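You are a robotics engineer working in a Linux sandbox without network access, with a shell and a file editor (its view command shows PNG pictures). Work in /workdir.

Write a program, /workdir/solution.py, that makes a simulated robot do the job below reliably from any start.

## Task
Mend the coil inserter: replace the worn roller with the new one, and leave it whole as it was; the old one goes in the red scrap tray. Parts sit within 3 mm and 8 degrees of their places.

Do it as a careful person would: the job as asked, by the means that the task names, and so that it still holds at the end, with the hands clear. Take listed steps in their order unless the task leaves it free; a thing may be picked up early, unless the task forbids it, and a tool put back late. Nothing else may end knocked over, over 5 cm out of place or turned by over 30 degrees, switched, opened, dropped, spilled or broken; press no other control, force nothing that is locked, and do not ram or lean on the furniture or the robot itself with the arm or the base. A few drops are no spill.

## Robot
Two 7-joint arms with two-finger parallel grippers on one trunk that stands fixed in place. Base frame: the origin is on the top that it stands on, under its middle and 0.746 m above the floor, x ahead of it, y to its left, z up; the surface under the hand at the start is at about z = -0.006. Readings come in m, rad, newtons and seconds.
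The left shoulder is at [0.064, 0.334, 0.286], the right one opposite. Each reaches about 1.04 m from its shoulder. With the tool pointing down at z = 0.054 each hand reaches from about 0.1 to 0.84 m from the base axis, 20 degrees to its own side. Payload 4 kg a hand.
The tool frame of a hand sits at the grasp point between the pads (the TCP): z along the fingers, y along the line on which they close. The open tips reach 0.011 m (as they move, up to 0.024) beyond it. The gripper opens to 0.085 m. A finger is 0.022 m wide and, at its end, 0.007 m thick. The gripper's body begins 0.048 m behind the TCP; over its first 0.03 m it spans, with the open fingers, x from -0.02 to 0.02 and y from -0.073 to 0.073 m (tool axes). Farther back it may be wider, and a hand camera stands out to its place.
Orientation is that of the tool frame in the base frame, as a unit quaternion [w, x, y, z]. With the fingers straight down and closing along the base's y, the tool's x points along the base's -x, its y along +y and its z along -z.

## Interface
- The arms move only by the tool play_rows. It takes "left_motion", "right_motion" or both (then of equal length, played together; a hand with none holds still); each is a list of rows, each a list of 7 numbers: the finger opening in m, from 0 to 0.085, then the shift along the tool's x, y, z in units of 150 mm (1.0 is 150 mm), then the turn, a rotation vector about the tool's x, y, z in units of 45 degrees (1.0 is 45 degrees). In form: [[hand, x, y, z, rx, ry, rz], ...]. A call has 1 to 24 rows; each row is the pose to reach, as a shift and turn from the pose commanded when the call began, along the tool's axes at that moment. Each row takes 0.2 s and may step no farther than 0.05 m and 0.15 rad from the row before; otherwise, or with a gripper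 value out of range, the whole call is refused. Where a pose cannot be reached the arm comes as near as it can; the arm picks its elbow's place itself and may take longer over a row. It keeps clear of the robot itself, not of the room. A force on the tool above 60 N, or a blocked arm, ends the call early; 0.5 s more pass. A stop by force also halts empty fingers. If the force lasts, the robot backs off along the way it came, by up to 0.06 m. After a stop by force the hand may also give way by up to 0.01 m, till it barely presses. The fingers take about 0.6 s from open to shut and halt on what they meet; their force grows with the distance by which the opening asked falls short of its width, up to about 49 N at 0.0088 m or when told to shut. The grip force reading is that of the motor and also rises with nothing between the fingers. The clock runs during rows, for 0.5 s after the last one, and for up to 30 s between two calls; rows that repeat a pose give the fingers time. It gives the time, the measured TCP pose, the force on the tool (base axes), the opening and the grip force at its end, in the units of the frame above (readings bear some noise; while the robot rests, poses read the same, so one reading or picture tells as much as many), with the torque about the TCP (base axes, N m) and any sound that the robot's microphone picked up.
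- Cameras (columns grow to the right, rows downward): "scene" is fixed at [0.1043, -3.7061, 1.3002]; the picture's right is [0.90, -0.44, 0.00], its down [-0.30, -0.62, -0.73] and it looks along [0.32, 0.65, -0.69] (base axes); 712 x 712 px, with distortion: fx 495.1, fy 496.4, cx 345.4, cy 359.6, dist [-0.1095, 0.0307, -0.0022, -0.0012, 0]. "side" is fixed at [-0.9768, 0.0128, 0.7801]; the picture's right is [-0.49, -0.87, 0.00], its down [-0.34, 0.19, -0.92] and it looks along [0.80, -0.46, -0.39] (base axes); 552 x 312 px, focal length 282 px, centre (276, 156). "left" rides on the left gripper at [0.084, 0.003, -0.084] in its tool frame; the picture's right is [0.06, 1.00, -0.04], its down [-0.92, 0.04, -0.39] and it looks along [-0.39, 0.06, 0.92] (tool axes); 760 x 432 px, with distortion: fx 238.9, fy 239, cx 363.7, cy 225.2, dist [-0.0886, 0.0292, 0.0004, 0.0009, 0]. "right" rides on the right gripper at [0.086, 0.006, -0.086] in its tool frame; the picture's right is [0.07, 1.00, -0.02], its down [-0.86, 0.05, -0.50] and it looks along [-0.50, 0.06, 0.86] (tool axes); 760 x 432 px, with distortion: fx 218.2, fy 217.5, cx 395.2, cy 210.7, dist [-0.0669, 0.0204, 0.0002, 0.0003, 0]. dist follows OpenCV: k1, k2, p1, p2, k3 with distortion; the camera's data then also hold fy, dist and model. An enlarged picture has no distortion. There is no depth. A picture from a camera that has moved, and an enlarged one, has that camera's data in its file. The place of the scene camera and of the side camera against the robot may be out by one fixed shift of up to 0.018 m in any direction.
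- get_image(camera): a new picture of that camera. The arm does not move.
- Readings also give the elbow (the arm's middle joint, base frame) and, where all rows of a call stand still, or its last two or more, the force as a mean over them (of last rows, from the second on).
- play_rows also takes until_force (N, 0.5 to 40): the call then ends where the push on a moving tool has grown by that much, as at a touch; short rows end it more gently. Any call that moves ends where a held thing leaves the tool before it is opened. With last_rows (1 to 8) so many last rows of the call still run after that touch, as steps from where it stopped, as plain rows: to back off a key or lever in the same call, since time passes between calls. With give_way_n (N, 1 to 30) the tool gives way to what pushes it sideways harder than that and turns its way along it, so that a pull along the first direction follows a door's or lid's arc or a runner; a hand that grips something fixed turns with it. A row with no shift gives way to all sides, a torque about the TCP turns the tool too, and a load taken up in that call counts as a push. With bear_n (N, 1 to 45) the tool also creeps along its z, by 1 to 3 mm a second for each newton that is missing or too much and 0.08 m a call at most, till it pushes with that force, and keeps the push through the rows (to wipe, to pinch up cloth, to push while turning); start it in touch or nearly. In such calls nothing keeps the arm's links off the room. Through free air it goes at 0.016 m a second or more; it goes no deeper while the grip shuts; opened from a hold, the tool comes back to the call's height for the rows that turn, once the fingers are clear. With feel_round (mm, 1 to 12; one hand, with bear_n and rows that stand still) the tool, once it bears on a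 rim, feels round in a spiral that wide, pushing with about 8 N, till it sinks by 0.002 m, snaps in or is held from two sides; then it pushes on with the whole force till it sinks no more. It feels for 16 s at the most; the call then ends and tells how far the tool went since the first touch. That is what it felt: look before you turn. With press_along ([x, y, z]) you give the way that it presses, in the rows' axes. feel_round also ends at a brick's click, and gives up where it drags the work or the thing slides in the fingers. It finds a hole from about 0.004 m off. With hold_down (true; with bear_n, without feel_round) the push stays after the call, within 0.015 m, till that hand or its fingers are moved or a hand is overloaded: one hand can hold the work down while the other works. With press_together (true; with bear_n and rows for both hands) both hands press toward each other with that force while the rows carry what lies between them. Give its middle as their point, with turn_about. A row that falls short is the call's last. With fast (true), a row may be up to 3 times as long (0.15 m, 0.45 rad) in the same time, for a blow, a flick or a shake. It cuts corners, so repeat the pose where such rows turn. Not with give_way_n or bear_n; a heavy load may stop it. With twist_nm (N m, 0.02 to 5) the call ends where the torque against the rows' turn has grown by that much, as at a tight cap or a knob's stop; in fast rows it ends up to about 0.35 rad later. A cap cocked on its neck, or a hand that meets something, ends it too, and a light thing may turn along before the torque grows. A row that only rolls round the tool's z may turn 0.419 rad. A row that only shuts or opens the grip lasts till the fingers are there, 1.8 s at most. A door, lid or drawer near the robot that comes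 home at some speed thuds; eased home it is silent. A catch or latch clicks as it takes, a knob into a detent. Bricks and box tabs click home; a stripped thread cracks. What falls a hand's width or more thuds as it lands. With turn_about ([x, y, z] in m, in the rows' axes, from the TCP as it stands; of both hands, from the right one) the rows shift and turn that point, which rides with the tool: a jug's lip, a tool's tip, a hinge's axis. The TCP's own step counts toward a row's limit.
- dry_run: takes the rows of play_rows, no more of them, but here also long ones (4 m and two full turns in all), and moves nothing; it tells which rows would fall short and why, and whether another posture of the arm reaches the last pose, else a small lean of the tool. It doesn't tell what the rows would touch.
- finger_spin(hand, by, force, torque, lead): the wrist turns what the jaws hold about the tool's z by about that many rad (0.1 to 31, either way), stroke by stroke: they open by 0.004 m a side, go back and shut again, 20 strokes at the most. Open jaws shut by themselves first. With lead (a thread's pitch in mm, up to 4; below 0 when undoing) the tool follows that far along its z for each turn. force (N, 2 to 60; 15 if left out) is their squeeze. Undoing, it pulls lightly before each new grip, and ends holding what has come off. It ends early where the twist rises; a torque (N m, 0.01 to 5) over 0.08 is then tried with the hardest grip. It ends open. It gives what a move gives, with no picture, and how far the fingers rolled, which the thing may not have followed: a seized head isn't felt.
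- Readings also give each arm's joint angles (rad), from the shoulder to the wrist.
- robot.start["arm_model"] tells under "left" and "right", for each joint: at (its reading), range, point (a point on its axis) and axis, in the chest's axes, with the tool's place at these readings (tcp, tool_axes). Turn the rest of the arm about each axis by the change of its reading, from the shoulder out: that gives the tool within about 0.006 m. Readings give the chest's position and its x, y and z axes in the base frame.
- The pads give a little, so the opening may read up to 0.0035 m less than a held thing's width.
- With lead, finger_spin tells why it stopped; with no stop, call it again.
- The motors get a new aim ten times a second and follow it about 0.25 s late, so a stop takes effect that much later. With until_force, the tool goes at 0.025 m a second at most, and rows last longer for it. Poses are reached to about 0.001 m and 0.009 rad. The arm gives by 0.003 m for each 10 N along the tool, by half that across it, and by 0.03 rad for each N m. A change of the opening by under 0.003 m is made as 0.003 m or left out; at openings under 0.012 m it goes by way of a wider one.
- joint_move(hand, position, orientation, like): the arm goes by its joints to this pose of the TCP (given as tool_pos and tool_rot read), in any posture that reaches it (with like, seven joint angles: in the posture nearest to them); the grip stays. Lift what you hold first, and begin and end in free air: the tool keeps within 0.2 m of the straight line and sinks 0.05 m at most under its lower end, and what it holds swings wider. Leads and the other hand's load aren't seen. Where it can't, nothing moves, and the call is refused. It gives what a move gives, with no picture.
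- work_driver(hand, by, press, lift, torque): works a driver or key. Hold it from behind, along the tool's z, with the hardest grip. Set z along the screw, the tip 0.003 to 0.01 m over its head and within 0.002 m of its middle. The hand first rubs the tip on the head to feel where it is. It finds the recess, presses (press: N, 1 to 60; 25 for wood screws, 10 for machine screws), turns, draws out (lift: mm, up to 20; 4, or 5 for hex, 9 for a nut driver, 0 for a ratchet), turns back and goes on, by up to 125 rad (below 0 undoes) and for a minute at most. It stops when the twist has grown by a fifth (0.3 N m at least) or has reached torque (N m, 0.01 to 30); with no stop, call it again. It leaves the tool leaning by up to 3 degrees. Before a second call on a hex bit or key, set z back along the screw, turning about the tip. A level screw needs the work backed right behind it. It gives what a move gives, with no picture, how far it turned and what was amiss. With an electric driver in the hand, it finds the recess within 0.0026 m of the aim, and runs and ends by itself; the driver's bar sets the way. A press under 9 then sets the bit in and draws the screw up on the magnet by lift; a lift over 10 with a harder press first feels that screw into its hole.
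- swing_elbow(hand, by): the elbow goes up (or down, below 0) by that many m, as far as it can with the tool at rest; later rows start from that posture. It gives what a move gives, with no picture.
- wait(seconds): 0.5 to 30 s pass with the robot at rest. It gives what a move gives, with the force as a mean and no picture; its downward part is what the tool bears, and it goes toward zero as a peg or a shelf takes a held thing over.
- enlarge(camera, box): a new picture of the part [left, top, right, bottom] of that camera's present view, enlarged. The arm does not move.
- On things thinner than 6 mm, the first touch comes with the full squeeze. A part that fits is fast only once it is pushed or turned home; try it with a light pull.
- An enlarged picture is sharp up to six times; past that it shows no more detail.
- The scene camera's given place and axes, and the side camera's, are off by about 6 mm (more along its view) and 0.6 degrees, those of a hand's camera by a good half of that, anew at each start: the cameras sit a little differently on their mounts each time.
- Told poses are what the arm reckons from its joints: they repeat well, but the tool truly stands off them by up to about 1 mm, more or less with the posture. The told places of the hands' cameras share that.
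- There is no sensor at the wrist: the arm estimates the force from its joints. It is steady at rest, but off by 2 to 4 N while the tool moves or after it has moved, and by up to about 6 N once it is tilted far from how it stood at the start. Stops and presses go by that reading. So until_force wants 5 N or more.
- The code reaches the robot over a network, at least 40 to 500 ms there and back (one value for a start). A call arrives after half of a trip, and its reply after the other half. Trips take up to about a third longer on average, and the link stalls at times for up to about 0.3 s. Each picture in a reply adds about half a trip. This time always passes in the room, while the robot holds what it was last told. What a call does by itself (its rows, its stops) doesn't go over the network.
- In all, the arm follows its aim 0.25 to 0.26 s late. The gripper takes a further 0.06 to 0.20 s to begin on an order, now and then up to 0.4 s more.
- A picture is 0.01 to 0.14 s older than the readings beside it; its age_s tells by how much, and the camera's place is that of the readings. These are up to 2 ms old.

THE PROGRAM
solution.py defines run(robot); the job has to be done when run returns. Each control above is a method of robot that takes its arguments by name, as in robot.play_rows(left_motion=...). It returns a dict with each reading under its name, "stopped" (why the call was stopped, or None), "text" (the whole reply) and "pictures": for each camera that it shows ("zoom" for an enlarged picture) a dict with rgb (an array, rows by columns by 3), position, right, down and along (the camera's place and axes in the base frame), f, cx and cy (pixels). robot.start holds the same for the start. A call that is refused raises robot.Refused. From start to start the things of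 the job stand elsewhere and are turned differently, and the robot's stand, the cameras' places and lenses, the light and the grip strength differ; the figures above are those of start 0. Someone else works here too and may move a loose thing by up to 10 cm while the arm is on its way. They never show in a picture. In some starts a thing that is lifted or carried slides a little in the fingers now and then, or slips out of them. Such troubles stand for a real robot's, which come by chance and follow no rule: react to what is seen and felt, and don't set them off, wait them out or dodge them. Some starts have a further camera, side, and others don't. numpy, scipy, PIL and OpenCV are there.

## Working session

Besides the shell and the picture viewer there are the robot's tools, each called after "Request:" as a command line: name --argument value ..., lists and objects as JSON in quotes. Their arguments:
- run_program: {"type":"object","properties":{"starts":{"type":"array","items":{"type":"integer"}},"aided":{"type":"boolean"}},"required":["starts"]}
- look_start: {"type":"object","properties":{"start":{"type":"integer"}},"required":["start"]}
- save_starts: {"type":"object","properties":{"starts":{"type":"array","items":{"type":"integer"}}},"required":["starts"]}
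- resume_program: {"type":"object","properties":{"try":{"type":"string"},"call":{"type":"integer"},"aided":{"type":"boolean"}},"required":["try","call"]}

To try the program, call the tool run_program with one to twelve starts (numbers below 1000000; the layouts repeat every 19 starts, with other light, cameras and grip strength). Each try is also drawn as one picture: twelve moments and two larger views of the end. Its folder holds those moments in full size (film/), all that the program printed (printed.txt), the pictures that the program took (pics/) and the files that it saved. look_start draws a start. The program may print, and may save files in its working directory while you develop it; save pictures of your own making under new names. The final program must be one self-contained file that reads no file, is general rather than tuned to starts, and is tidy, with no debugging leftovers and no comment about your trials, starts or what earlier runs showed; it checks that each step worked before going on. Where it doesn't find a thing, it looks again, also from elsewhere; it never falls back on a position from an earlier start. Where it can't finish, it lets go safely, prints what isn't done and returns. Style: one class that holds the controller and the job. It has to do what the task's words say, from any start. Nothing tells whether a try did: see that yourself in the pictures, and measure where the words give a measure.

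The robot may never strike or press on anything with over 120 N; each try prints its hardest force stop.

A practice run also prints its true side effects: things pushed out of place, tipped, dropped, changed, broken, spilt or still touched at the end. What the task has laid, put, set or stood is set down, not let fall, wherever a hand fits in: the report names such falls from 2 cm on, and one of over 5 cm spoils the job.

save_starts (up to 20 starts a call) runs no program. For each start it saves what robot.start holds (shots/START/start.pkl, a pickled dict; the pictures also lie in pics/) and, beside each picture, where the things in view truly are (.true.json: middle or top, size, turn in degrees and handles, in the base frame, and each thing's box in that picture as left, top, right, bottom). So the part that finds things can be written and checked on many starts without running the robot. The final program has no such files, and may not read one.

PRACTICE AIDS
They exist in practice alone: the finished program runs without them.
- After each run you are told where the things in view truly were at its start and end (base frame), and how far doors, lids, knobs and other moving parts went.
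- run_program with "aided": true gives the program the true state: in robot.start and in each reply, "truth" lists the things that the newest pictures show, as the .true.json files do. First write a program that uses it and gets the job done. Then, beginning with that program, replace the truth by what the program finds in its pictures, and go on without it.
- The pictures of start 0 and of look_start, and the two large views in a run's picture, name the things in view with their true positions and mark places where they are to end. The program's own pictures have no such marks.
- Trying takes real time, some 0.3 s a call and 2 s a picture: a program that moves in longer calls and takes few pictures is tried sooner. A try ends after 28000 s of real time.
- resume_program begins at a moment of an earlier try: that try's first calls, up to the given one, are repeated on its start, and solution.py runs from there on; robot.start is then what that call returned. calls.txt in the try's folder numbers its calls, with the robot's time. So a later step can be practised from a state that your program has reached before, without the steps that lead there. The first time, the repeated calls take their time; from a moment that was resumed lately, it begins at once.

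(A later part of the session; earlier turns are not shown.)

```bash
cd /workdir && cat dev/head.py
```

```text
"""Replace the worn roller of the coil inserter.

The two bearing clips are pulled and stood on the bench, the worn roller is laid in the red
tray, the new one is lowered into the bearings and the clips are pressed home again. Things
are located by fitting their outlines to the edges in the hand cameras' pictures.

Lengths are in metres and angles in radians; poses are 4 x 4 matrices in the base frame.
"""
import functools
import itertools
from types import SimpleNamespace

import cv2
import numpy as np
from numpy.lib.stride_tricks import sliding_window_view
from numpy.linalg import inv, norm
from scipy.ndimage import maximum_filter1d, uniform_filter1d
from scipy.spatial.transform import Rotation

OPEN = 0.085                    # widest finger opening
FINGER_PLAY = 0.009             # by how much the fingers open wider than what they take
WRIST_REACH = (0.252, 0.73)     # usable distances from shoulder to wrist
SURVEY_HEIGHT = 0.37            # tool height that clears the leaflets
SEARCH_HEIGHT = 0.23            # tool height for a closer look at the bench
CLEAR_HEIGHT = 0.165            # tool height that clears the inserter
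CLUTTER_HEIGHT = 0.032          # the small things on the bench are no taller
TOUCH = 6                       # N, felt as contact
LIFT = 20                       # N, the hardest pull on a loose part
HARDEST_PUSH = 50               # N, on a clip
GOOD_FIT = 0.6                  # share of an outline that has to lie on edges
FOUND_FIT = 0.72                # share that tells a thing from others that look like it
SURE_FIT = 0.88                 # share that makes a further search needless
PLAN_STEP = 0.002               # pixel size of pictures redrawn as seen from above
CHART_STEP = 0.001              # cell size and width of the map of heights
CHART_SIZE = 1600
STENCIL_STEP = 0.0014           # pixel size and width of the clip's stencils
STENCIL_SIZE = 38
TRIES = 10


# ---------------------------------------------------------------------------- poses

def frame(shift=(0, 0, 0), turn=(0, 0, 0)):
    pose = np.eye(4)
    pose[:3, :3] = Rotation.from_rotvec(turn).as_matrix()
    pose[:3, 3] = shift
    return pose


def apply(pose, points):
    return np.asarray(points) @ pose[:3, :3].T + pose[:3, 3]


def raised(pose, height):
    return frame((0, 0, height)) @ pose


def heading(pose):
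    return np.arctan2(pose[1, 0], pose[0, 0])


def distance(a, b):
    return norm(a[:3, 3] - b[:3, 3])


def angle(a, b):
    return np.arccos(np.clip((np.sum(a[:3, :3] * b[:3, :3]) - 1) / 2, -1, 1))


def facing(direction, along=(1, 0, 0)):
    """Axes with z in the given direction and x as near as can be to along."""
    z = direction / norm(direction)
    y = np.cross(z, along) / norm(np.cross(z, along))
    return np.c_[np.cross(y, z), y, z]


def square_frame(centre, along, upward):
    """The pose with x in the given direction and z as near as can be to upward."""
    pose = frame(centre)
    pose[:3, :3] = facing(np.cross(along, np.cross(upward, along)), along)
    return pose


def sighted_at(eye, point, height):
    """The place at that height on the line of sight from the eye through the point."""
    return eye + (point - eye) * (height - eye[2]) / (point[2] - eye[2])


def in_line(eye, pose, other):
    """Whether two poses appear at the same place from the eye."""
    return norm(sighted_at(eye, pose[:3, 3], other[2, 3]) - other[:3, 3]) < 0.012


FINGERS_DOWN = frame(turn=(0, np.pi, 0))
HALF_TURN = frame(turn=(0, 0, np.pi))


def hand_pose(position, yaw, roll=0.0, pitch=0.0):
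    """A tool pose with the fingers down, leaning by roll and by pitch about the closing line."""
    turn = Rotation.from_euler("ZXY", (yaw, roll, pitch)).as_rotvec()
    return frame(position, turn) @ FINGERS_DOWN


def hand_angles(pose):
    return Rotation.from_matrix((pose @ FINGERS_DOWN)[:3, :3]).as_euler("ZXY")


# ---------------------------------------------------------------------------- shapes
# A shape is a list of convex solids, each with the way it stands out from its background.
# The inserter and its parts share one scale, which is measured. Its frame sits in the middle
# of the roller, with x along the roller and y toward the motor housing.

def block(size, centre=(0, 0, 0), radius=0.0):
    """Points that span a box, with its edges rounded to the radius."""
    signs = np.array(list(itertools.product((-1, 1), repeat=3)))
    if not radius:
        return signs * np.array(size) / 2 + centre
    octant = np.array([k for k in itertools.product(range(4), repeat=3) if sum(k) == 3])
    corner = np.array(size) / 2 - radius + radius * octant / norm(octant, axis=1)[:, None]
    return (signs[:, None] * corner).reshape(-1, 3) + centre


def rod(start, end, radius, chamfer):
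    """Points that span a chamfered cylinder along x."""
    rings = ((start, radius - chamfer), (start + chamfer, radius),
             (end - chamfer, radius), (end, radius - chamfer))
    return np.array([(x, r * np.cos(a), r * np.sin(a))
                     for x, r in rings for a in np.arange(32) * np.pi / 16])


def basin(size, radius, draft):
    """Points that span a box with round corners, narrower at the bottom by the draft."""
    x, y, z = np.array(size) / 2 - (radius, radius, 0)
    return np.array([(i * (x + r * np.cos(a)), j * (y + r * np.sin(a)), height)
                     for r, height in ((radius, z), (radius - draft, -z))
                     for a in np.arange(5) * np.pi / 8 for i in (-1, 1) for j in (-1, 1)])


AXLE_HEIGHT = 0.066
DECK_HEIGHT = 0.038
ROLLER_RADIUS = 0.018
WALL_LINE = 0.3                 # the wall stands at least this far behind the roller
LEAFLET_LINE = 0.2              # what appears farther back than this is printed on a leaflet
CLIP_RANGE = 0.3                # how far from its last place a clip is sought
BODY = [block((0.22, 0.11, DECK_HEIGHT), (0, 0.02, -0.047)),
        block((0.21, 0.029, 0.056), (0, 0.0595, 0))]
BEARINGS = [block((0.023, 0.036, 0.046), (x, 0, -0.005)) for x in (-0.0885, 0.0885)]
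# The room to leave behind the inserter, for the leaning leaflets and for the wall.
BACKDROP = [block((3, 1, 0), (0, y + 0.5, top - AXLE_HEIGHT)) for y, top in
            ((0.13, 0.05), (0.145, 0.1), (0.16, 0.15), (0.18, 0.21), (0.2, 0.29), (WALL_LINE, 1))]
CLIP_SEATS = ((-0.085, 0, 0.026), (0.085, 0, 0.026))
CAP = block((0.016, 0.036, 0.016), radius=0.002)
TONGUE = np.r_[block((0.014, 0.0098, 0.012), (0, 0, -0.0112)),
               block((0.014, 0.0068, 0), (0, 0, -0.0201))]
CLIP = [(CAP, "dark"), (TONGUE, "dark")]
SHADED_CLIP = [(CAP, "any"), (TONGUE, "any")]
SHAFTS = [(rod(x, x + 0.0218, 0.0049, 0.0003), "any") for x in (-0.0948, 0.073)]
DRUM = rod(-0.075, 0.075, ROLLER_RADIUS, 0.0018)
WORN_ROLLER = [(DRUM, "any")] + SHAFTS
NEW_ROLLER = [(DRUM, "warm")] + SHAFTS
VENTS = [(block((0.003, 0.019, 0), (0.0014 + 0.01 * k, 0.0595, 0.0287)), "dark")
         for k in range(-6, 7)]
PRONGS = [block((0.016, 0.0108, 0), (0, y, -0.008)) for y in (-0.0126, 0.0126)]
TRAY_SIZE = np.array((0.238, 0.091, 0.028))
TRAY_FLOOR = 0.004
TRAY = [(basin(TRAY_SIZE, 0.009, 0.005), "warm")]
TRAY_WALLS = [block(size, side * (TRAY_SIZE - size) / 2) for side in (-1, 1)
              for size in (TRAY_SIZE * (0.02, 1, 1), TRAY_SIZE * (1, 0.05, 1))]
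# How a clip lies on a level top: on its tongue, side, corner, end or back; and how it may be
# propped up elsewhere.
CLIP_RESTS = np.radians(((0, 0, 0), (0, 90, 0), (41, 0, 0), (90, 0, 0), (0, 180, 0)))
CLIP_SLANTS = np.radians([(tilt * np.cos(way), tilt * np.sin(way), 0)
                          for tilt, count in ((25, 3), (55, 5), (90, 6), (125, 5), (155, 3))
                          for way in (np.arange(count) + 0.5) * np.pi / count])


def fingertip(opening):
    """How far the tips reach beyond the grasp point; they swing on links 57 mm long."""
    return np.sqrt(0.057 ** 2 - (opening / 2 - 0.005) ** 2) - 0.0322


def pad_shape(opening):
    """The rubber pads and the light edges of their backing plates, in the tool frame."""
    tip, shape = fingertip(opening), []
    edge = [(0.006 + 0.005 * np.cos(a), tip - 0.005 + 0.005 * np.sin(a))
            for a in np.linspace(0, np.pi / 2, 7)] + [(0.011, tip - 0.0375)]
    for side in (-1, 1):
        face, joint, back = side * (opening / 2 + np.array((0.0003, 0.0018, 0.0068)))
        rubber = [(s * x, y, z) for x, z in edge for s in (-1, 1) for y in (face, joint)]
        plate = [(x, y, z) for x, z in edge if x > 0.009 for y in (joint, back)]
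        shape += [(np.array(rubber), "dark"), (np.array(plate), "any")]
    return shape


def gripper_solids(opening):
    """Palm, fingers and finger links, in the tool frame."""
    tip, half = fingertip(opening), opening / 2
    solids = [block((0.08, 0.08, 0.02), (0, 0, -0.08))]
    for side in (-1, 1):
        solids.append(np.concatenate(
            [block((0.024, thick, 0), (0, side * (half + thick / 2), tip - back))
             for back, thick in ((0, 0.008), (0.012, 0.009), (0.022, 0.013), (0.04, 0.016))]))
        solids.append(np.r_[block((0.04, 0.026, 0.012), (0, side * (half + 0.014), tip - 0.042)),
                            block((0.04, 0.066, 0.01), (0, side * 0.04, -0.075))])
    return solids


@functools.cache
def hand_points(opening):
    """Points on the gripper, its camera and the wrist, which have to stay off the things below."""
    gripper = np.concatenate(gripper_solids(opening))
    body = np.concatenate([block((0.04, 0.06, 0.03), (0.082, 0, -0.095))]
                          + [block((0.12, 0.08, 0), (-0.01, 0, -z / 100)) for z in range(12, 34, 3)])
    return np.unique(np.r_[gripper, gripper * (0, 1, 1), body, body * (1, 0, 1)], axis=0)


def chart_cells(points):
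    return np.round(points[:, :2] / CHART_STEP + CHART_SIZE / 2).astype(np.int32)


# ---------------------------------------------------------------------------- outline fitting

def camera_view(picture):
    """A picture with its gradients, its camera and, as covers, the solids that hide part of it."""
    image = cv2.GaussianBlur(np.asarray(picture["rgb"], np.float32), (0, 0), 0.9)
    return SimpleNamespace(
        image=image, dx=cv2.Sobel(image, -1, 1, 0) / 8, dy=cv2.Sobel(image, -1, 0, 1) / 8,
        eye=np.array(picture["position"]),
        axes=np.c_[picture["right"], picture["down"], picture["along"]],
        focal=np.array((picture["f"], picture.get("fy", picture["f"]))),
        centre=np.array((picture["cx"], picture["cy"])) - 0.5,
        dist=picture.get("dist", np.zeros(5)), extent=np.array(image.shape[1::-1]), covers=[])


def pinhole(view, points):
    local = (points - view.eye) @ view.axes
    return local[:, :2] / np.maximum(local[:, 2:], 1e-3)


def project(view, points):
    x, y = np.clip(pinhole(view, points), -4, 4).T
    k1, k2, p1, p2, k3 = view.dist
    r = x * x + y * y
    gain = 1 + r * (k1 + r * (k2 + r * k3))
    return np.c_[x * gain + 2 * p1 * x * y + p2 * (r + 2 * x * x),
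                 y * gain + 2 * p2 * x * y + p1 * (r + 2 * y * y)] * view.focal + view.centre


def in_picture(view, pixels, border=3):
    return ((pixels > border) & (pixels < view.extent - 1 - border)).all(axis=-1)


def sample(image, pixels):
    return cv2.remap(image, pixels.astype(np.float32), None, cv2.INTER_LINEAR)


def silhouette(view, solid):
    """The outline of a convex solid: corner indices, corners, side lengths and side normals."""
    flat = (pinhole(view, solid) * view.focal).astype(np.float32)
    order = cv2.convexHull(flat, returnPoints=False).ravel()
    sides = np.roll(flat[order], -1, axis=0) - flat[order]
    lengths = norm(sides, axis=1) + 1e-9
    return order, flat[order], lengths, sides[:, ::-1] * (1, -1) / lengths[:, None]


def outside(view, points, hull):
    """By how many pixels the points appear outside a silhouette."""
    _, corners, _, normals = hull
    return ((pinhole(view, points) * view.focal) @ normals.T - (corners * normals).sum(1)).max(1)


def outline(view, solids, count=260):
    """Evenly spread marks on the visible outline of the solids, its share and its length.

    A mark is its solid's number, two vertex numbers and its place between these vertices.
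    """
    hulls = [silhouette(view, solid) for solid in solids]
    spacing = max(1.5, sum(hull[2].sum() for hull in hulls) / count)
    marks, base = [], 0
    for number, (order, _, lengths, _) in enumerate(hulls):
        run = np.r_[0, np.cumsum(lengths)]
        along = np.arange((0.1 + 0.618 * number) % 1 * spacing, run[-1], spacing)
        side = np.searchsorted(run, along) - 1
        marks.append(np.c_[np.full(len(side), number), base + order[side],
                           base + np.roll(order, -1)[side], (along - run[side]) / lengths[side]])
        base += len(solids[number])
    marks = np.concatenate(marks)
    points = mark_points(marks, np.concatenate(solids))
    for number, hull in enumerate(hulls):
        keep = (marks[:, 0] == number) | (outside(view, points, hull) > -1)
        marks, points = marks[keep], points[keep]
    seen = in_picture(view, project(view, points))
    for cover in view.covers:
        seen &= outside(view, points, silhouette(view, cover)) > 2
    length = np.sum((points[seen] - view.eye) @ view.axes[:, 2]) * spacing / view.focal[0]
    return marks[seen], seen.sum() / max(len(seen), 1), length


def mark_points(marks, vertices, nudge=0.0):
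    first, second = vertices[marks[:, 1].astype(int)], vertices[marks[:, 2].astype(int)]
    return first + (marks[:, 3:] + nudge) * (second - first)


def edge_profiles(view, pixels, normals, tones, reach):
    """Edge strength along each normal, counting only edges that suit the mark's tone."""
    line = pixels[:, None] + np.arange(-reach, reach + 1)[:, None] * normals[:, None]
    dx, dy = sample(view.dx, line), sample(view.dy, line)
    nx, ny = normals.T[:, :, None, None]
    across, along = dx * nx + dy * ny, dy * nx - dx * ny
    vivid = 2 * np.eye(3) - 1 / 3
    strength = (norm(across @ vivid, axis=2) - norm(along @ vivid, axis=2)) / np.sqrt(3)
    for tone, mix in (("dark", np.ones(3) / 3), ("warm", np.array((-0.7, 0.45, 0.25)))):
        rows = tones == tone
        strength[rows] = across[rows] @ mix - np.abs(along[rows] @ mix)
    return np.maximum(strength, 0)


def edge_peaks(profiles):
    """The weight of each edge in the profiles and its exact offset from their middle."""
    before, after = np.roll(profiles, 1, axis=1), np.roll(profiles, -1, axis=1)
    peak = (profiles >= maximum_filter1d(profiles, 5, axis=1)) & (profiles > 1)
    fraction = (after - before) / (2 * np.maximum(2 * profiles - before - after, 1e-6))
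    offsets = np.arange(profiles.shape[1]) - profiles.shape[1] // 2 + np.clip(fraction, -0.5, 0.5)
    return peak * profiles / (profiles + 2.5), offsets


def best_step(weights, slopes):
    """The step within the unit box that puts most marks on edges, sought from coarse to fine."""
    random = np.random.default_rng(0)
    count, size = slopes.shape
    steps, cell = random.uniform(-1, 1, (8000, size)), 2 / 8000 ** (1 / size)
    reach, pixels = weights.shape[1] // 2, np.sqrt(np.mean(np.sum(slopes ** 2, axis=1)))
    while True:
        width = 2 * int(0.25 * cell * pixels) + 3
        spread = uniform_filter1d(maximum_filter1d(weights, width, axis=1), width, axis=1)
        at = np.clip(steps @ slopes.T + reach + 0.5, 0, 2 * reach).astype(int)
        score = spread[np.arange(count), at].mean(axis=1) - 0.02 * np.mean(steps ** 2, axis=1)
        steps = steps[np.argsort(-score)[:80]]
        if cell * pixels < 1.5:
            return steps[0]
        near = np.repeat(steps, 30, axis=0)
        steps = np.r_[steps, np.clip(near + random.normal(0, cell / 2.5, near.shape), -1, 1)]
        cell /= 1.7


def polish(step, weights, offsets, slopes, slack):
    """Refine a step by robust least squares; also give the share of marks that are on edges."""
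    rows = np.arange(len(slopes))
    for width in (2 * slack, 1.5 * slack, slack, slack):
        misses = offsets - (slopes @ step)[:, None]
        trust = weights * np.exp(-(misses / width[:, None]) ** 2)
        nearest = trust.argmax(axis=1)
        trust, miss = trust[rows, nearest], misses[rows, nearest]
        normal = slopes.T @ (slopes * trust[:, None]) + 4 * np.eye(len(step))
        step = step + np.linalg.solve(normal, slopes.T @ (trust * miss) - 4 * step)
    return step, np.mean((np.abs(miss) < slack) * np.minimum(weights[rows, nearest] / 0.45, 1))


def fit(views, shape, pose, size, shift, turn, grow=(), axes=None):
    """Fit a shape to the views' edges.

    It may shift and turn by as much as given, along its own axes or the given ones, and its
    size may change by each row of grow. The result holds its pose and size, the share and the
    length of its outline that are visible and, as support, the share of that which lies on edges.
    """
    to_own = np.eye(3) if axes is None else axes.T @ pose[:3, :3]
    freedom = np.zeros((6 + len(grow), 9))
    freedom[:3, :3], freedom[3:6, 3:6] = np.diag(shift) @ to_own, np.diag(turn) @ to_own
    freedom[6:, 6:] = np.reshape(grow, (-1, 3))
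    freedom = freedom[freedom.any(axis=1)]
    points = np.concatenate([solid for solid, _ in shape])
    cuts = np.cumsum([len(solid) for solid, _ in shape])[:-1]
    tones = np.array([tone for _, tone in shape])

    def placed(change):
        return apply(pose @ frame(change[:3], change[3:6]), points * size * (1 + change[6:]))

    change = np.zeros(9)
    for moves in (freedom, freedom / 4):
        vertices = placed(change)
        outlines, shares, lengths = zip(*(outline(one, np.split(vertices, cuts)) for one in views))
        if min(len(marks) for marks in outlines) < 20:
            return SimpleNamespace(pose=pose, size=size, support=0.0, visible=0.0, length=0.0)
        slopes, slack, probes = [], [], []
        for view, marks in zip(views, outlines):
            spots = mark_points(marks, vertices)
            pixels = project(view, spots)
            sides = project(view, mark_points(marks, vertices, 0.01)) - pixels
            normals = sides[:, ::-1] * (1, -1) / (norm(sides, axis=1)[:, None] + 1e-12)
            moved = [project(view, mark_points(marks, placed(change + m / 10))) for m in moves]
            slopes.append(10 * ((moved - pixels) * normals).sum(axis=2).T)
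            slack.append(np.maximum(1.3, 0.0004 * view.focal[0] / norm(spots - view.eye, axis=1)))
            probes.append((view, pixels, normals, tones[marks[:, 0].astype(int)]))
        slopes = np.concatenate(slopes)
        reach = int(min(np.abs(slopes).sum(axis=1).max(), 200)) + 5
        weights, offsets = edge_peaks(np.concatenate([edge_profiles(*p, reach) for p in probes]))
        step, support = polish(best_step(weights, slopes), weights, offsets, slopes,
                               np.concatenate(slack))
        change = change + step @ moves
    return SimpleNamespace(pose=pose @ frame(change[:3], change[3:6]),
                           size=size * (1 + change[6:]), support=support,
                           visible=min(shares), length=sum(lengths))


def evidence(found):
    """How much of the picture a fit explains."""
    return max(found.support - 0.35, 0.001) * found.length


# ---------------------------------------------------------------------------- searching

def plan_view(view, centre, radius):
    """The picture redrawn on the level plane through centre: image, validity and points."""
    ticks = np.arange(-radius, radius + PLAN_STEP / 2, PLAN_STEP)
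    grid = np.stack(np.meshgrid(ticks, ticks, 0), axis=-1)[:, :, 0] + centre
    pixels = project(view, grid.reshape(-1, 3)).reshape(len(ticks), -1, 2)
    valid = in_picture(view, pixels)
    for cover in view.covers:
        valid[valid] = outside(view, grid[valid], silhouette(view, cover)) > 2
    return sample(view.image, pixels) + 4, valid, grid


def patch(image, length, width, x=0.0, y=0.0):
    """At each pixel of a plan view, the mean over a rectangle that lies at x, y from it."""
    size = [2 * int(side / PLAN_STEP / 2) + 1 for side in (length, width)]
    return np.roll(cv2.blur(image, size), (-round(y / PLAN_STEP), -round(x / PLAN_STEP)), (0, 1))


def darkness(image):
    return -np.log(image.max(axis=-1) / 150)


def dullness(image):
    return darkness(image) + image.min(axis=-1) / image.max(axis=-1)


def orangeness(image):
    red, green, blue = np.moveaxis(image, -1, 0)
    return np.minimum(red - green, 2 * (green - blue)) / (red / 2 + 100)


def redness(image):
    red, green, blue = np.moveaxis(image, -1, 0)
    return (red - green - np.abs(green - blue)) / red


def bar_score(length, width, slack):
    """A detector for a bar along x with an edge on all four sides, each within slack."""
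    band = 2 * round(slack / PLAN_STEP) + 1

    def score(image):
        dy, dx = np.gradient(image)
        unit, edges = np.hypot(dx, dy) + 0.02, []
        for side in (-1, 1):
            flank = patch((-side * dy - np.abs(dx) / 2) / unit, 0.7 * length, 0, y=side * width / 2)
            end = patch((-side * dx - np.abs(dy) / 2) / unit, 0, 0.6 * width, x=side * length / 2)
            edges += [cv2.dilate(flank, np.ones((band, 1))), cv2.dilate(end, np.ones((1, band)))]
        return np.mean(edges, axis=0) + np.minimum(edges[0], edges[2])
    return score


def vent_score(image):
    """A detector for the row of vent slots along x."""
    phase = 2 * np.pi * np.arange(image.shape[1]) * PLAN_STEP / 0.01
    detail = image - patch(image, 0.01, 0)
    ripple = np.hypot(*(patch(detail * wave(phase), 0.04, 0.014) for wave in (np.cos, np.sin)))
    row = np.min([patch(ripple, 0, 0, x) for x in (-0.044, 0, 0.044)], axis=0)
    return row - np.mean([patch(ripple, 0.08, 0, y=y) for y in (-0.02, 0.02)], axis=0)


def groove_score(image):
    """A detector for a row of grooves along x, 10 mm apart."""
    phase = 2 * np.pi * np.arange(image.shape[1]) * PLAN_STEP / 0.01
    detail = image - patch(image, 0.01, 0)
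    detail /= patch(np.abs(detail), 0.01, 0) + 0.005
    ripple = np.hypot(*(patch(detail * wave(phase), 0.04, 0.014) for wave in (np.cos, np.sin)))
    row = np.min([patch(ripple, 0, 0, x) for x in (-0.04, 0, 0.04)], axis=0)
    middle, *sides = (patch(ripple, 0.08, 0, y=y) for y in (0, -0.03, 0.03))
    return row + middle - np.mean(sides, axis=0)


def scan(view, centre, radius, tint, score, count):
    """The strongest responses of a detector around centre, each with its level pose."""
    image, valid, grid = plan_view(view, centre, radius)
    if not valid.any():
        return []
    tinted = tint(image)
    tinted = np.where(valid, tinted, np.median(tinted[valid])).astype(np.float32)
    degrees, scores = np.arange(0, 180, 4), []
    for degree in degrees:
        turn = cv2.getRotationMatrix2D(((len(grid) - 1) / 2,) * 2, float(degree), 1)
        turned = cv2.warpAffine(tinted, turn, valid.shape, borderMode=cv2.BORDER_REPLICATE)
        scores.append(cv2.warpAffine(score(turned).astype(np.float32), turn, valid.shape,
                                     flags=cv2.INTER_LINEAR | cv2.WARP_INVERSE_MAP))
    yaws = np.radians(degrees)[np.argmax(scores, axis=0)]
    best = np.max(scores, axis=0) * valid * (norm(grid - centre, axis=2) < radius - 0.04)
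    found = []
    while len(found) < count and best.max() > 0:
        at = np.unravel_index(best.argmax(), best.shape)
        found.append((best[at], frame(grid[at], (0, 0, yaws[at]))))
        best[norm(grid - grid[at], axis=2) < 0.035] = 0
    return found


def edge_features(slope):
    """Complex slopes as channels: their direction with and without its sign."""
    unsigned = slope ** 2 / (np.abs(slope) + 1e-9)
    return np.array((slope.real, slope.imag, unsigned.real, unsigned.imag), np.float32)


def slope_of(image):
    down, right = np.gradient(image)
    return right + 1j * down


def clip_stencil(turn):
    """The edges that a clip, so turned, shows when it is seen along z."""
    mask = np.zeros((4 * STENCIL_SIZE,) * 2, np.float32)
    for solid, _ in CLIP:
        flat = 4 * (solid @ turn[:2].T / STENCIL_STEP + STENCIL_SIZE / 2)
        cv2.fillConvexPoly(mask, cv2.convexHull(flat.astype(np.int32)), 1)
    slope = slope_of(cv2.resize(mask, (STENCIL_SIZE,) * 2, interpolation=cv2.INTER_AREA))
    return edge_features(slope).ravel() / np.sqrt(np.abs(slope).sum())


def edge_windows(view, centre, across, margin):
    """The view's edges in windows of a stencil's size, shifted round centre by up to margin."""
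    width = STENCIL_SIZE + 2 * margin
    ticks = (np.arange(3 * width) + 0.5) / 3 - width / 2
    grid = centre + np.stack(np.meshgrid(ticks, ticks), axis=-1).reshape(-1, 2) @ across
    image = darkness(sample(view.image, project(view, grid).reshape(len(ticks), -1, 2)) + 4)
    soft = slope_of(cv2.resize(image, (width, width), interpolation=cv2.INTER_AREA))
    fine = slope_of(image)
    crest = np.maximum(np.abs(fine) - cv2.blur(np.abs(fine), (7, 7)), 0)
    sharp = edge_features(np.exp(1j * np.angle(fine)) * crest / (crest + 0.005))[2:]
    sharp = sharp.reshape(2, width, 3, width, 3).mean(axis=(2, 4))
    edges = np.r_[edge_features(soft / (np.abs(soft) + 0.02))[:2],
                  sharp / (norm(sharp, axis=0) + 0.1)]
    windows = sliding_window_view(edges, (STENCIL_SIZE,) * 2, (1, 2))
    return np.moveaxis(windows, 0, 2).reshape((2 * margin + 1) ** 2, -1)


def clip_guesses(view, centres, scale, tilts):
    """The poses of a clip that best explain the view at centres on one line of sight."""
    axes, margin, guesses = facing(centres[0] - view.eye), 8, []
    across = axes[:, :2].T * STENCIL_STEP * scale
    yaws = Rotation.from_rotvec(np.radians([(0, 0, yaw) for yaw in range(0, 360, 10)]))
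    turns = np.concatenate([(yaws * Rotation.from_rotvec(tilt)).as_matrix() for tilt in tilts])
    stencils = np.array([clip_stencil(axes.T @ turn) for turn in turns])
    for centre in centres:
        merits = stencils @ edge_windows(view, centre, across, margin).T
        for number in np.argsort(-merits.max(axis=1))[:6]:
            row, column = divmod(merits[number].argmax(), 2 * margin + 1)
            pose = frame(centre + np.array((column - margin, row - margin)) @ across)
            pose[:3, :3] = turns[number]
            guesses.append((merits[number].max(), pose))
    return sorted(guesses, key=lambda guess: -guess[0])[:12]


def roller_guesses(view, centres, along):
    """Poses of a roller that appears at the centres in that direction, level or tilted."""
    return [square_frame(centre, along, view.eye - centre) @ frame(turn=(0, tilt, 0))
            for centre in centres for tilt in (0, -0.3, 0.3, -0.6, 0.6)]


def grooved(view, pose, size):
    """How plainly a drum at that pose shows the worn roller's grooves, from 0 to 1."""
    pose = square_frame(pose[:3, 3], pose[:3, 0], view.eye - pose[:3, 3])
    around, along = np.meshgrid(np.linspace(-0.6, 0.6, 15), np.arange(-65, 65) / 1000)
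    points = np.dstack((along, ROLLER_RADIUS * np.sin(around), ROLLER_RADIUS * np.cos(around)))
    pixels = project(view, apply(pose, points.reshape(-1, 3) * size))
    profile = darkness(sample(view.image, pixels.reshape(*along.shape, 2)) + 4).mean(axis=1)
    ripples = np.fft.rfft((profile - uniform_filter1d(profile, 10))[10:-10].reshape(-1, 10))[:, 1]
    return abs(np.mean(ripples / (np.abs(ripples) + 0.005)))


# ---------------------------------------------------------------------------- the job
```

```bash
cd /workdir && sed -n 1,500p dev/job.py
```

```text
class RollerChange:
    """Drives one arm at a time through the repair.

    A step that goes wrong raises RuntimeError and is tried again from a fresh look;
    LookupError means that the job can't go on. A part is astray while its place is unknown.
    """

    def __init__(self, robot):
        self.robot = robot
        self.state = robot.start
        self.arms = [self.make_arm(name) for name in ("left", "right")]
        self.sounds = []
        self.bumps = []
        self.bench = 0.0
        self.machine = None
        self.scale = 1.0
        self.load = None
        self.in_hand = None
        self.clips = [self.make_part("bearing clip", CLIP, seat, True, dullness,
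                                     bar_score(0.038, 0.023, 0.006)) for seat in CLIP_SEATS]
        self.worn = self.make_part("worn roller", WORN_ROLLER, (0, 0, 0), True, darkness,
                                   groove_score)
        self.new = self.make_part("new roller", NEW_ROLLER, (0, 0, 0), False, orangeness,
                                  bar_score(0.155, 0.038, 0.006))
        self.tray = self.make_part("scrap tray", TRAY, None, False, redness,
                                   bar_score(0.245, 0.095, 0.012))
        self.parts = (*self.clips, self.worn, self.new)
        self.heights = np.zeros((CHART_SIZE, CHART_SIZE), np.float32)
        self.chart()

    def make_arm(self, name):
        model, tool = self.state["arm_model"][name], self.tool(name)
        joints = np.array(model["point"] + [model["tcp"]])[[1, 3, 5, 7]]
        shoulder = joints[0] + self.state["chest position"]
        lens = camera_view(self.state["pictures"][name])
        lens.eye, lens.axes = apply(inv(tool), lens.eye), tool[:3, :3].T @ lens.axes
        return SimpleNamespace(name=name, shoulder=shoulder, side=np.sign(shoulder[1]),
                               links=norm(np.diff(joints, axis=0), axis=1), aim=tool,
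                               opening=OPEN, lens=lens, camera_error=np.zeros(3), dead_ends=[])

    @staticmethod
    def make_part(name, shape, seat, seated, tint, detector):
        return SimpleNamespace(name=name, shape=shape, roller=shape[0][0] is DRUM, seat=seat,
                               seated=seated, astray=not seated, tint=tint, detector=detector,
                               pose=None, size=np.ones(3), misses=[])

    # ------------------------------------------------------------------------ where things are

    def reading(self, name):
        return self.state[f"{self.arm.name}_{name}"]

    def tool(self, name=None):
        name = name or self.arm.name
        turn = Rotation.from_quat(np.roll(self.state[name + "_tool_rot"], -1))
        return frame(self.state[name + "_tool_pos"], turn.as_rotvec())

    def seat(self, part):
        return self.machine @ frame(self.scale * np.array(part.seat))

    def work_area(self):
        """The middle of the bench in front of the inserter."""
        return apply(self.machine, (0, -0.11, -AXLE_HEIGHT * self.scale))

    @staticmethod
    def solids(part, pose):
        return [apply(pose, solid * part.size) for solid, _ in part.shape]

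    @staticmethod
    def ways_round(part, pose):
        """The pose and those in which the part fills the same space."""
        rolls = (0,) if part.shape is CLIP else np.radians((0, -12, 12, -24, 24))
        return [pose @ flip @ frame(turn=(roll, 0, 0))
                for flip in (frame(), HALF_TURN) for roll in rolls]

    @staticmethod
    def slides(part, pose):
        """The pose and, for a roller, others along its axis that look much the same."""
        shifts = (0, -0.018, 0.018, -0.036, 0.036, -0.054, 0.054) if part.roller else (0,)
        return [pose @ frame((shift, 0, 0)) for shift in shifts]

    def above_bench(self, part, pose):
        return np.concatenate(self.solids(part, pose))[:, 2].min() - self.bench

    def on_bench(self, part, pose):
        return raised(pose, -self.above_bench(part, pose))

    def in_tray(self, part):
        points = np.concatenate(self.solids(part, inv(self.tray.pose) @ part.pose))
        within = np.abs(points[:, :2]) < (TRAY_SIZE * self.tray.size)[:2] / 2
        return within.all() and part.pose[2, 3] - self.bench < TRAY_FLOOR + 0.024

    def in_machine(self, part, pose):
        """Whether the part would reach into the inserter's body at that pose."""
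        core = np.linspace(0, 0.6 * part.shape[0][0][::5] * part.size, 3).reshape(-1, 3)
        core = apply(inv(self.machine) @ pose, core) / self.scale
        return any(((core > box.min(0)) & (core < box.max(0))).all(1).any() for box in BODY)

    def chart(self, handled=None):
        """Map how high the known things stand, all but the part that is being handled."""
        solids = [block((0.11, 0.11, 0), (*foot[:2], 0.3))
                  for foot in [np.zeros(2)] + [arm.shoulder for arm in self.arms]] + self.bumps
        if self.machine is not None:
            solids += [apply(self.machine, solid) for solid in BACKDROP]
            solids += [apply(self.machine, solid * self.scale) for solid in BODY + BEARINGS]
            solids += [solid for part in self.parts if part is not handled and not part.astray
                       for solid in self.solids(part, part.pose)]
        if not self.tray.astray:
            solids += [apply(self.tray.pose, wall * self.tray.size) for wall in TRAY_WALLS]
        self.heights[:] = self.bench
        for solid in sorted(solids, key=lambda points: points[:, 2].max()):
            cv2.fillConvexPoly(self.heights, cv2.convexHull(chart_cells(solid)), solid[:, 2].max())

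    def ground(self, points):
        """The charted height under each point."""
        columns, rows = np.clip(chart_cells(points), 0, CHART_SIZE - 1).T
        return self.heights[rows, columns]

    def intrusion(self, pose, opening):
        """How deep the hand would reach into the charted things."""
        points = apply(pose, hand_points(round(opening, 3)))
        return max(0, (self.ground(points) - points[:, 2]).max())

    # ------------------------------------------------------------------------ reach

    @staticmethod
    def posture(arm, pose):
        """With the elbow up: the wrist's distance, the elbow's place and the joints' angles."""
        upper, fore, hand = arm.links
        wrist = pose[:3, 3] - hand * pose[:3, 2] - arm.shoulder
        reach, azimuth = norm(wrist), np.arctan2(wrist[1], wrist[0])
        bend = np.arccos(np.clip((reach ** 2 - upper ** 2 - fore ** 2) / (2 * upper * fore), -1, 1))
        lean = np.arccos(wrist[2] / reach) - np.arctan2(np.sin(bend), upper / fore + np.cos(bend))
        upper_arm, forearm = Rotation.from_euler(
            "ZY", ((azimuth, lean), (azimuth, lean + bend))).as_matrix()
        x, y, z = forearm[:, 2] @ pose[:3, :3]
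        inward, sideways, _ = pose[:3, 2] @ forearm
        flex, twist = np.arccos(np.clip(z, -1, 1)), np.arctan2(-y, x)
        swivel = np.arctan2(sideways, inward)
        joints = [-arm.side * azimuth, lean, 0, bend, arm.side * swivel, flex, arm.side * twist]
        return SimpleNamespace(reach=reach, elbow=arm.shoulder + upper * upper_arm[:, 2],
                               swivel=swivel, flex=flex, twist=twist, joints=np.array(joints))

    def strain(self, arm, pose, opening=0.045):
        """How awkward a tool pose is for an arm; infinite if it is out of the question."""
        cost = np.arccos(np.clip(-pose[2, 2], -1, 1))
        if cost > np.radians(66):
            return np.inf
        for stop in (pose, raised(pose, max(0, self.bench + CLEAR_HEIGHT - pose[2, 3]))):
            posture = self.posture(arm, stop)
            room = min(posture.reach - WRIST_REACH[0], WRIST_REACH[1] - posture.reach)
            if not (room > 0.01 and 0.45 < posture.flex < 1.95
                    and abs(posture.swivel) < 1.9 and abs(posture.twist) < 2.9):
                return np.inf
            cost += 8 * max(0, 0.04 - room) + 0.4 * max(0, abs(posture.twist) - 2)
        cost += 2 * sum(distance(pose, end) < 0.12 and angle(pose, end) < 0.4
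                        for end in arm.dead_ends)
        other = self.arms[arm is self.arms[0]]
        hand = apply(pose, [(0, 0, -0.1), (0, 0, -0.2), (0, 0, -arm.links[2])])
        intrusion = self.intrusion(pose, opening)
        room = norm((hand - other.shoulder)[:, :2], axis=1).min()
        if intrusion > 0.004 or room < 0.14:
            return np.inf
        cost += 100 * intrusion + 10 * max(0, 0.2 - room)
        turn = abs(posture.twist - self.posture(arm, arm.aim).twist)
        return cost + (0.02 * turn if arm is self.arm else 0.1)

    def easiest(self, poses, arms, limit=np.inf, opening=0.045):
        """The arm and the pose, of those given, with the least strain."""
        options = [(arm, pose) for arm in arms for pose in poses]
        costs = [self.strain(*option, opening) for option in options]
        return options[np.argmin(costs)] if min(costs, default=np.inf) < limit else None

    def effort(self, arm, part, in_hand, goal):
        """How awkward it is to bring a part to a goal. For a clip, any but upright is a detour."""
        tilt = np.arccos(np.clip(goal[2, 2], -1, 1)) if part.shape is CLIP else 0
        return (self.strain(arm, goal @ inv(in_hand)) + 3 * (tilt > 0.1) + 2.5 * tilt
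                + distance(part.pose, goal) + 0.05 * angle(part.pose, goal))

    # ------------------------------------------------------------------------ moving

    def above(self, pose, height):
        """The pose that much higher. Empty fingers come and go square to their closing line."""
        up = np.array((0, 0, 1)) if self.load else facing(pose[:3, 1], (0, 0, 1))[:, 0]
        return frame(up * height / up[2]) @ pose

    def drive(self, poses, until_force=None):
        """Play the poses, one a row. Tells whether a touch from below ended the move."""
        arm = self.arm
        options = {"until_force": until_force} if until_force else {}
        for first in range(0, len(poses), 24):
            steps = [inv(arm.aim) @ pose for pose in poses[first:first + 24]]
            rows = [np.r_[arm.opening, step[:3, 3] / 0.15,
                          Rotation.from_matrix(step[:3, :3]).as_rotvec() / (np.pi / 4)].tolist()
                    for step in steps]
            self.state = self.robot.play_rows(**{arm.name + "_motion": rows}, **options)
            self.sounds.append(str(self.state.get("heard", "")))
            arm.aim, stopped = arm.aim @ steps[-1], self.state["stopped"] or ""
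            touched = "as was asked" in stopped
            if stopped:
                arm.aim = self.above(arm.aim, self.tool()[2, 3] - arm.aim[2, 3])
                if not touched or distance(arm.aim, self.tool()) > 0.003:
                    arm.aim = self.tool()
            if self.load and (self.reading("gripper_width") < 0.005 or "left the tool" in stopped):
                self.lose_load()
            if touched:
                return True
            if stopped:
                raise RuntimeError(stopped)
        return False

    def lose_load(self):
        part, self.load = self.load, None
        part.pose, part.seated, part.astray = self.tool() @ self.in_hand, False, True
        raise RuntimeError(f"the {part.name} has slipped out of the fingers")

    def fingers(self, opening):
        self.arm.opening = min(float(opening), OPEN)
        self.drive([self.arm.aim])

    def rise(self, height, step=0.03, until_force=None):
        heights = np.linspace(0, height, int(np.ceil(abs(height) / step)) + 1)[1:]
        return self.drive([self.above(self.arm.aim, one) for one in heights], until_force)

    def within_reach(self, pose):
        """The pose, moved level toward or away from the shoulder as far as the arm needs it."""
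        arm, pose = self.arm, pose.copy()
        tool = pose[:2, 3] - arm.shoulder[:2]
        pose[:2, 3] += tool * max(0, np.interp(pose[2, 3], (0.18, 0.3), (0, 0.21)) / norm(tool) - 1)
        wrist = pose[:3, 3] - arm.links[2] * pose[:3, 2] - arm.shoulder
        limits = np.sqrt(np.maximum(np.square(WRIST_REACH) - wrist[2] ** 2, 0))
        pose[:2, 3] += wrist[:2] * (np.clip(norm(wrist[:2]), *limits) / norm(wrist[:2]) - 1)
        return pose

    def passing_height(self, pose):
        """How high the tool has to pass there. A load is carried no higher than it needs."""
        if not self.load:
            return self.bench + CLEAR_HEIGHT
        load = np.concatenate(self.solids(self.load, frame()))[::3]
        load = load * np.c_[np.resize((1, 0.8, 1, 0.6, 1, 0.4, 0.2), len(load)), np.ones((len(load), 2))]
        points = apply(pose, np.r_[hand_points(0.04), apply(self.in_hand, load)])
        around = list(itertools.product((-0.014, 0, 0.014), (-0.014, 0, 0.014), (0,)))
        points = (points[:, None] + around).reshape(-1, 3)
        tops = np.maximum(self.ground(points), self.bench + CLUTTER_HEIGHT)
        return min(pose[2, 3] + (tops + 0.012 - points[:, 2]).max(), self.bench + CLEAR_HEIGHT)

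    def route(self, goal):
        """Poses up, across and down to the goal; the hand turns upright, as its wrist allows."""
        arm, ways = self.arm, []
        twists = (arm.side * self.reading("joint angles")[6], self.posture(arm, goal).twist)
        for pose, twist in zip((arm.aim, goal), twists):
            x, y, _ = pose[:3, 3] - arm.shoulder
            angles, expected = hand_angles(pose), np.arctan2(y, x) + np.pi - twist
            angles[0] += 2 * np.pi * np.round((expected - angles[0]) / (2 * np.pi))
            ways.append(np.r_[pose[:3, 3], angles])
        if norm((ways[1] - ways[0]) * (1, 1, 0, 0.1, 0.1, 0.1)) > 0.04:
            stops = [ways[0], *(way * (1, 1, 1, 1, 0, 0) for way in ways), ways[1]]
            across = np.concatenate([
                np.linspace(start, end, int(norm((end - start) * (100, 100, 0, 10, 10, 10))) + 1)
                for start, end in zip(stops, stops[1:])])
            heights = np.maximum(across[:, 2], [self.passing_height(hand_pose(way[:3], *way[3:]))
                                                for way in across])
            steps = np.arange(len(across))
            across[:, 2] = (heights - 0.01 * np.abs(steps - steps[:, None])).max(axis=1)
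            ways[1:1] = across
        poses = [self.within_reach(hand_pose(way[:3], *way[3:]))
                 for start, end in zip(ways, ways[1:])
                 for way in np.linspace(start, end, int(norm((end - start)[:3]) / 0.003) + 6)]
        rows = [arm.aim]
        for last, pose in zip(poses, poses[1:]):
            if distance(pose, rows[-1]) > (0.022 if self.load else 0.035) \
                    or angle(pose, rows[-1]) > 0.14:
                rows.append(last)
        return rows + poses[-1:]

    def travel(self, goal):
        """Go to a pose through free air with the elbow up; if the arm can't, it comes back."""
        arm, rows = self.arm, self.route(goal)
        for first in range(1, len(rows), 24):
            self.drive(rows[first:first + 24])
            if distance(arm.aim, self.tool()) > 0.003:
                self.drive([arm.aim] * 2)
            if distance(arm.aim, self.tool()) > 0.006 or angle(arm.aim, self.tool()) > 0.04:
                arm.dead_ends.append(goal)
                self.retrace(rows[:first + 24])
                self.untangle()
                raise RuntimeError("the arm fell short of its goal")
            if norm(self.reading("elbow") - self.posture(arm, arm.aim).elbow) > 0.1:
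                self.state = self.robot.swing_elbow(hand=arm.name, by=0.2)

    def retrace(self, rows):
        """Go back along the rows from where the arm has stuck."""
        here = self.arm.aim = self.tool()
        passed = np.argmin([distance(here, row) + angle(here, row) / 4 for row in rows])
        step = inv(here) @ rows[passed]
        shift, turn = step[:3, 3], Rotation.from_matrix(step[:3, :3]).as_rotvec()
        self.drive([here @ frame(shift * k / 4, turn * k / 4) for k in (1, 2, 3)] + rows[passed::-1])

    def lower(self, goal, beyond):
        """Feel down toward the goal and a little beyond; tells how far above it the tool ends."""
        for force in (TOUCH, TOUCH + 3):
            top = self.arm.aim[2, 3] - goal[2, 3]
            heights = np.r_[np.arange(top, 0.006, -0.005)[1:],
                            np.arange(min(top, 0.006), -beyond, -0.0015), -beyond, -beyond]
            touched = self.drive([self.above(goal, height) for height in heights], force)
            gap = self.tool()[2, 3] - goal[2, 3]
            if not touched or gap < 0.002:
                break
        return gap

    def stand_by(self):
        """Fold the arm up by its shoulder, as far to its own side as the wall leaves room."""
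        arm, spot = self.arm, None
        for azimuth in arm.side * np.radians(range(-20, 71, 10)):
            trial = arm.shoulder + 0.225 * np.array((np.cos(azimuth), np.sin(azimuth), 0))
            if spot is not None and (self.machine is None
                                     or apply(inv(self.machine), trial)[1] > WALL_LINE - 0.1):
                break
            spot, yaw = trial, azimuth + arm.side * np.pi / 2
        self.travel(hand_pose((*spot[:2], self.bench + SURVEY_HEIGHT), yaw))

    def untangle(self):
        """If the joints have wound themselves up, set them right, well above the bench."""
        arm = self.arm
        if np.abs(self.posture(arm, arm.aim).joints - self.reading("joint angles")).max() > 1.6:
            self.rise(max(0.001, self.bench + SEARCH_HEIGHT - arm.aim[2, 3]))
            self.state = self.robot.joint_move(
                hand=arm.name, position=list(self.reading("tool_pos")),
                orientation=list(self.reading("tool_rot")),
                like=self.posture(arm, self.tool()).joints.tolist())
            arm.aim = self.tool()

    def switch_to(self, arm):
        if arm is not self.arm:
            self.stand_by()
            self.arm = arm

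    # ------------------------------------------------------------------------ looking

    def zoom_box(self, solids, margin):
        """The part of the hand's picture that shows the solids, if it is worth enlarging."""
        lens = self.arm.lens
        points = apply(inv(self.tool()), np.concatenate(solids)) - self.arm.camera_error
        pixels = project(lens, points)
        border = margin * lens.focal / np.median((points - lens.eye) @ lens.axes[:, 2])
        low = np.maximum(pixels.min(axis=0) - border, 0)
        high = np.minimum(pixels.max(axis=0) + border, lens.extent)
        if (high - low > 20).all() and (high - low < 0.75 * lens.extent).all():
            return [int(side) for side in (*low, *high)]
        return None

    def look(self, solids=None, margin=0.015):
        """A view from the working hand, enlarged to the given solids where that shows more."""
        name, tool = self.arm.name, self.tool()
        box = solids and self.zoom_box(solids, margin)
        if box:
            view = camera_view(self.robot.enlarge(camera=name, box=box)["pictures"]["zoom"])
        else:
            view = camera_view(self.robot.get_image(camera=name)["pictures"][name])
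        view.eye += tool[:3, :3] @ self.arm.camera_error
        view.covers = [apply(tool, one) for one in gripper_solids(self.reading("gripper_width"))]
        if self.load:
            view.covers += self.solids(self.load, tool @ self.in_hand)
        return view

    def hover(self, point, height, last_eye=None):
        """Bring a hand camera to where it sees the point, from another side than last_eye did.

        Tells whether there is such a place.
        """
        def anew(pose):
            rays = np.array((apply(pose, self.arm.lens.eye), last_eye)) - point
            return rays[0] @ rays[1] < 0.96 * norm(rays, axis=1).prod()

        blinkered = self.load and self.load.shape is not CLIP
        for height, aside in itertools.product((height, SURVEY_HEIGHT), (0, 0.5)[bool(blinkered):]):
            poses = [hand_pose((*point[:2], self.bench + height), yaw)
                     @ frame((0, side * (height + 0.08), 0))
                     for yaw in np.arange(12) * np.pi / 6 for side in {-aside, aside}]
            choice = self.easiest([pose for pose in poses if last_eye is None or anew(pose)],
                                  [self.arm] if self.load else self.arms, 0.8)
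            if choice:
                self.switch_to(choice[0])
                if not self.load:
                    self.arm.opening = OPEN
                self.travel(choice[1])
                return True
        return False

    def calibrate_camera(self):
        """Measure how far the camera sits off its told place, from the open fingers' pads."""
        shape = pad_shape(self.reading("gripper_width"))
        results = []
        for shift in ((0, 0, 0), (0.025, 0.025, 0.02), (0, -0.05, 0), (-0.025, 0.025, -0.02)):
            if any(shift):
                self.travel(frame(shift) @ self.arm.aim)
            tool = self.tool()
            view = self.look([apply(tool, solid) for solid, _ in shape], 0.01)
            view.covers = []
            found = fit([view], shape, tool, np.ones(3), (0.011,) * 3, (0, 0, 0))
            results.append((found.support, (inv(found.pose) @ tool)[:3, 3]))
            if found.support > 0.75:
                break
        support, error = max(results, key=lambda result: result[0])
        if support > 0.45:
            self.arm.camera_error = error

    # ------------------------------------------------------------------------ the inserter

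    def machine_shape(self):
        shape = list(VENTS)
        for clip in self.clips:
            if clip.seated:
                shape.append((CAP + clip.seat, "dark"))
            else:
                shape += [(prong + clip.seat, "any") for prong in PRONGS]
        return shape

    def place_machine(self, pose):
        self.machine = pose
        for part in self.parts:
            part.size = np.full(3, self.scale)
            if part.seated:
                part.pose = self.seat(part)

    def spot_machine(self):
        """Seek the vents below the hand, and confirm the inserter from a second place."""
        shape, views = self.machine_shape(), [self.look()]
        vents = np.concatenate([solid for solid, _ in VENTS]).mean(axis=0)
        centre = (*self.tool()[:2, 3], self.bench + AXLE_HEIGHT + vents[2])
        fits = [fit(views, shape, pose @ flip @ frame(-vents), np.ones(3),
                    (0.018, 0.01, 0), (0, 0, 0.09), [(0.11,) * 3])
                for _, pose in scan(views[0], centre, 0.4, darkness, vent_score, 3)
                for flip in (frame(), HALF_TURN)]
        found = max(fits, key=evidence, default=None)
        if found is None or found.support < 0.45:
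            return None
        self.travel(frame((-0.03, -0.09, 0)) @ self.arm.aim)
        views.append(self.look([apply(found.pose, solid) for solid, _ in shape], 0.03))
        ray = found.pose[:3, 3] - views[0].eye
        fits = [fit(views, shape, frame(ray * extra) @ found.pose, found.size * (1 + extra),
                    (0.004, 0.004, 0.01), (0, 0, 0.02), [(0.03,) * 3])
                for extra in (-0.035, 0, 0.035)]
        found = max(fits, key=lambda one: one.support)
        return found if found.support > GOOD_FIT else None

    def find_machine(self):
        """Locate the inserter from high up, then measure its pose and scale from two near views."""
        for x, y in ((0.32, -0.06), (0.32, -0.2), (0.4, -0.02), (0.34, -0.36), (0.24, -0.04)):
            self.travel(hand_pose((x, y, SURVEY_HEIGHT), -np.pi / 2))
            found = self.spot_machine()
            if found is None:
                continue
            shape, views = self.machine_shape(), []
            solids = [apply(found.pose, solid * found.size) for solid, _ in shape]
            for along in (0.06, -0.06):
                place = apply(found.pose, (along, 0, 0.12))
                self.travel(hand_pose(place, heading(found.pose) - np.pi / 2))
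                views.append(self.look(solids))
            found = fit(views, shape, found.pose, found.size,
                        (0.012, 0.008, 0.01), (0, 0, 0.03), [(0.03,) * 3])
            if found.support > GOOD_FIT:
                self.scale = found.size[0]
                self.bench = found.pose[2, 3] - AXLE_HEIGHT * self.scale
                self.place_machine(found.pose)
                self.chart()
                return
        raise LookupError("the coil inserter is nowhere to be seen")

    def sight_machine(self):
        """Measure the inserter again as this hand sees it from here, so that its errors cancel."""
        shape = self.machine_shape()
        view = self.look([apply(self.machine, solid * self.scale) for solid, _ in shape])
        found = fit([view], shape, self.machine, np.full(3, self.scale),
                    (0.004, 0.004, 0.004), (0, 0, 0.02))
        if found.support > GOOD_FIT and found.visible > 0.25:
            self.place_machine(found.pose)

    # ------------------------------------------------------------------------ loose things

    def settled(self, part, pose, eye):
        """The pose seen from the eye, laid level and on the bench where it very nearly is."""
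        reach = np.ptp(np.concatenate(self.solids(part, frame())), axis=0) / 2
        up = np.where(np.abs(pose[2, :3]) * reach < 0.002, 0, pose[2, :3])
        pose = pose @ frame(turn=np.cross(up / norm(up), pose[2, :3]))
        gap = self.above_bench(part, pose)
        if -0.012 < gap < 0.003:
            pose[:3, 3] = sighted_at(eye, pose[:3, 3], pose[2, 3] - gap)
        return pose

    def fit_part(self, part, view, pose, shift, turn, axes):
        """Fit what a part's seat leaves in sight. A lost worn roller has to show its grooves."""
        shape = part.shape[:1] if part.seated else part.shape
        if shape is CLIP and part is not self.load:
            shape = SHADED_CLIP
        found = fit([view], shape, pose, part.size, shift, turn, axes=axes)
        if part is self.worn and part.astray:
            found.support = np.sqrt(found.support * grooved(view, found.pose, part.size))
        return found
```

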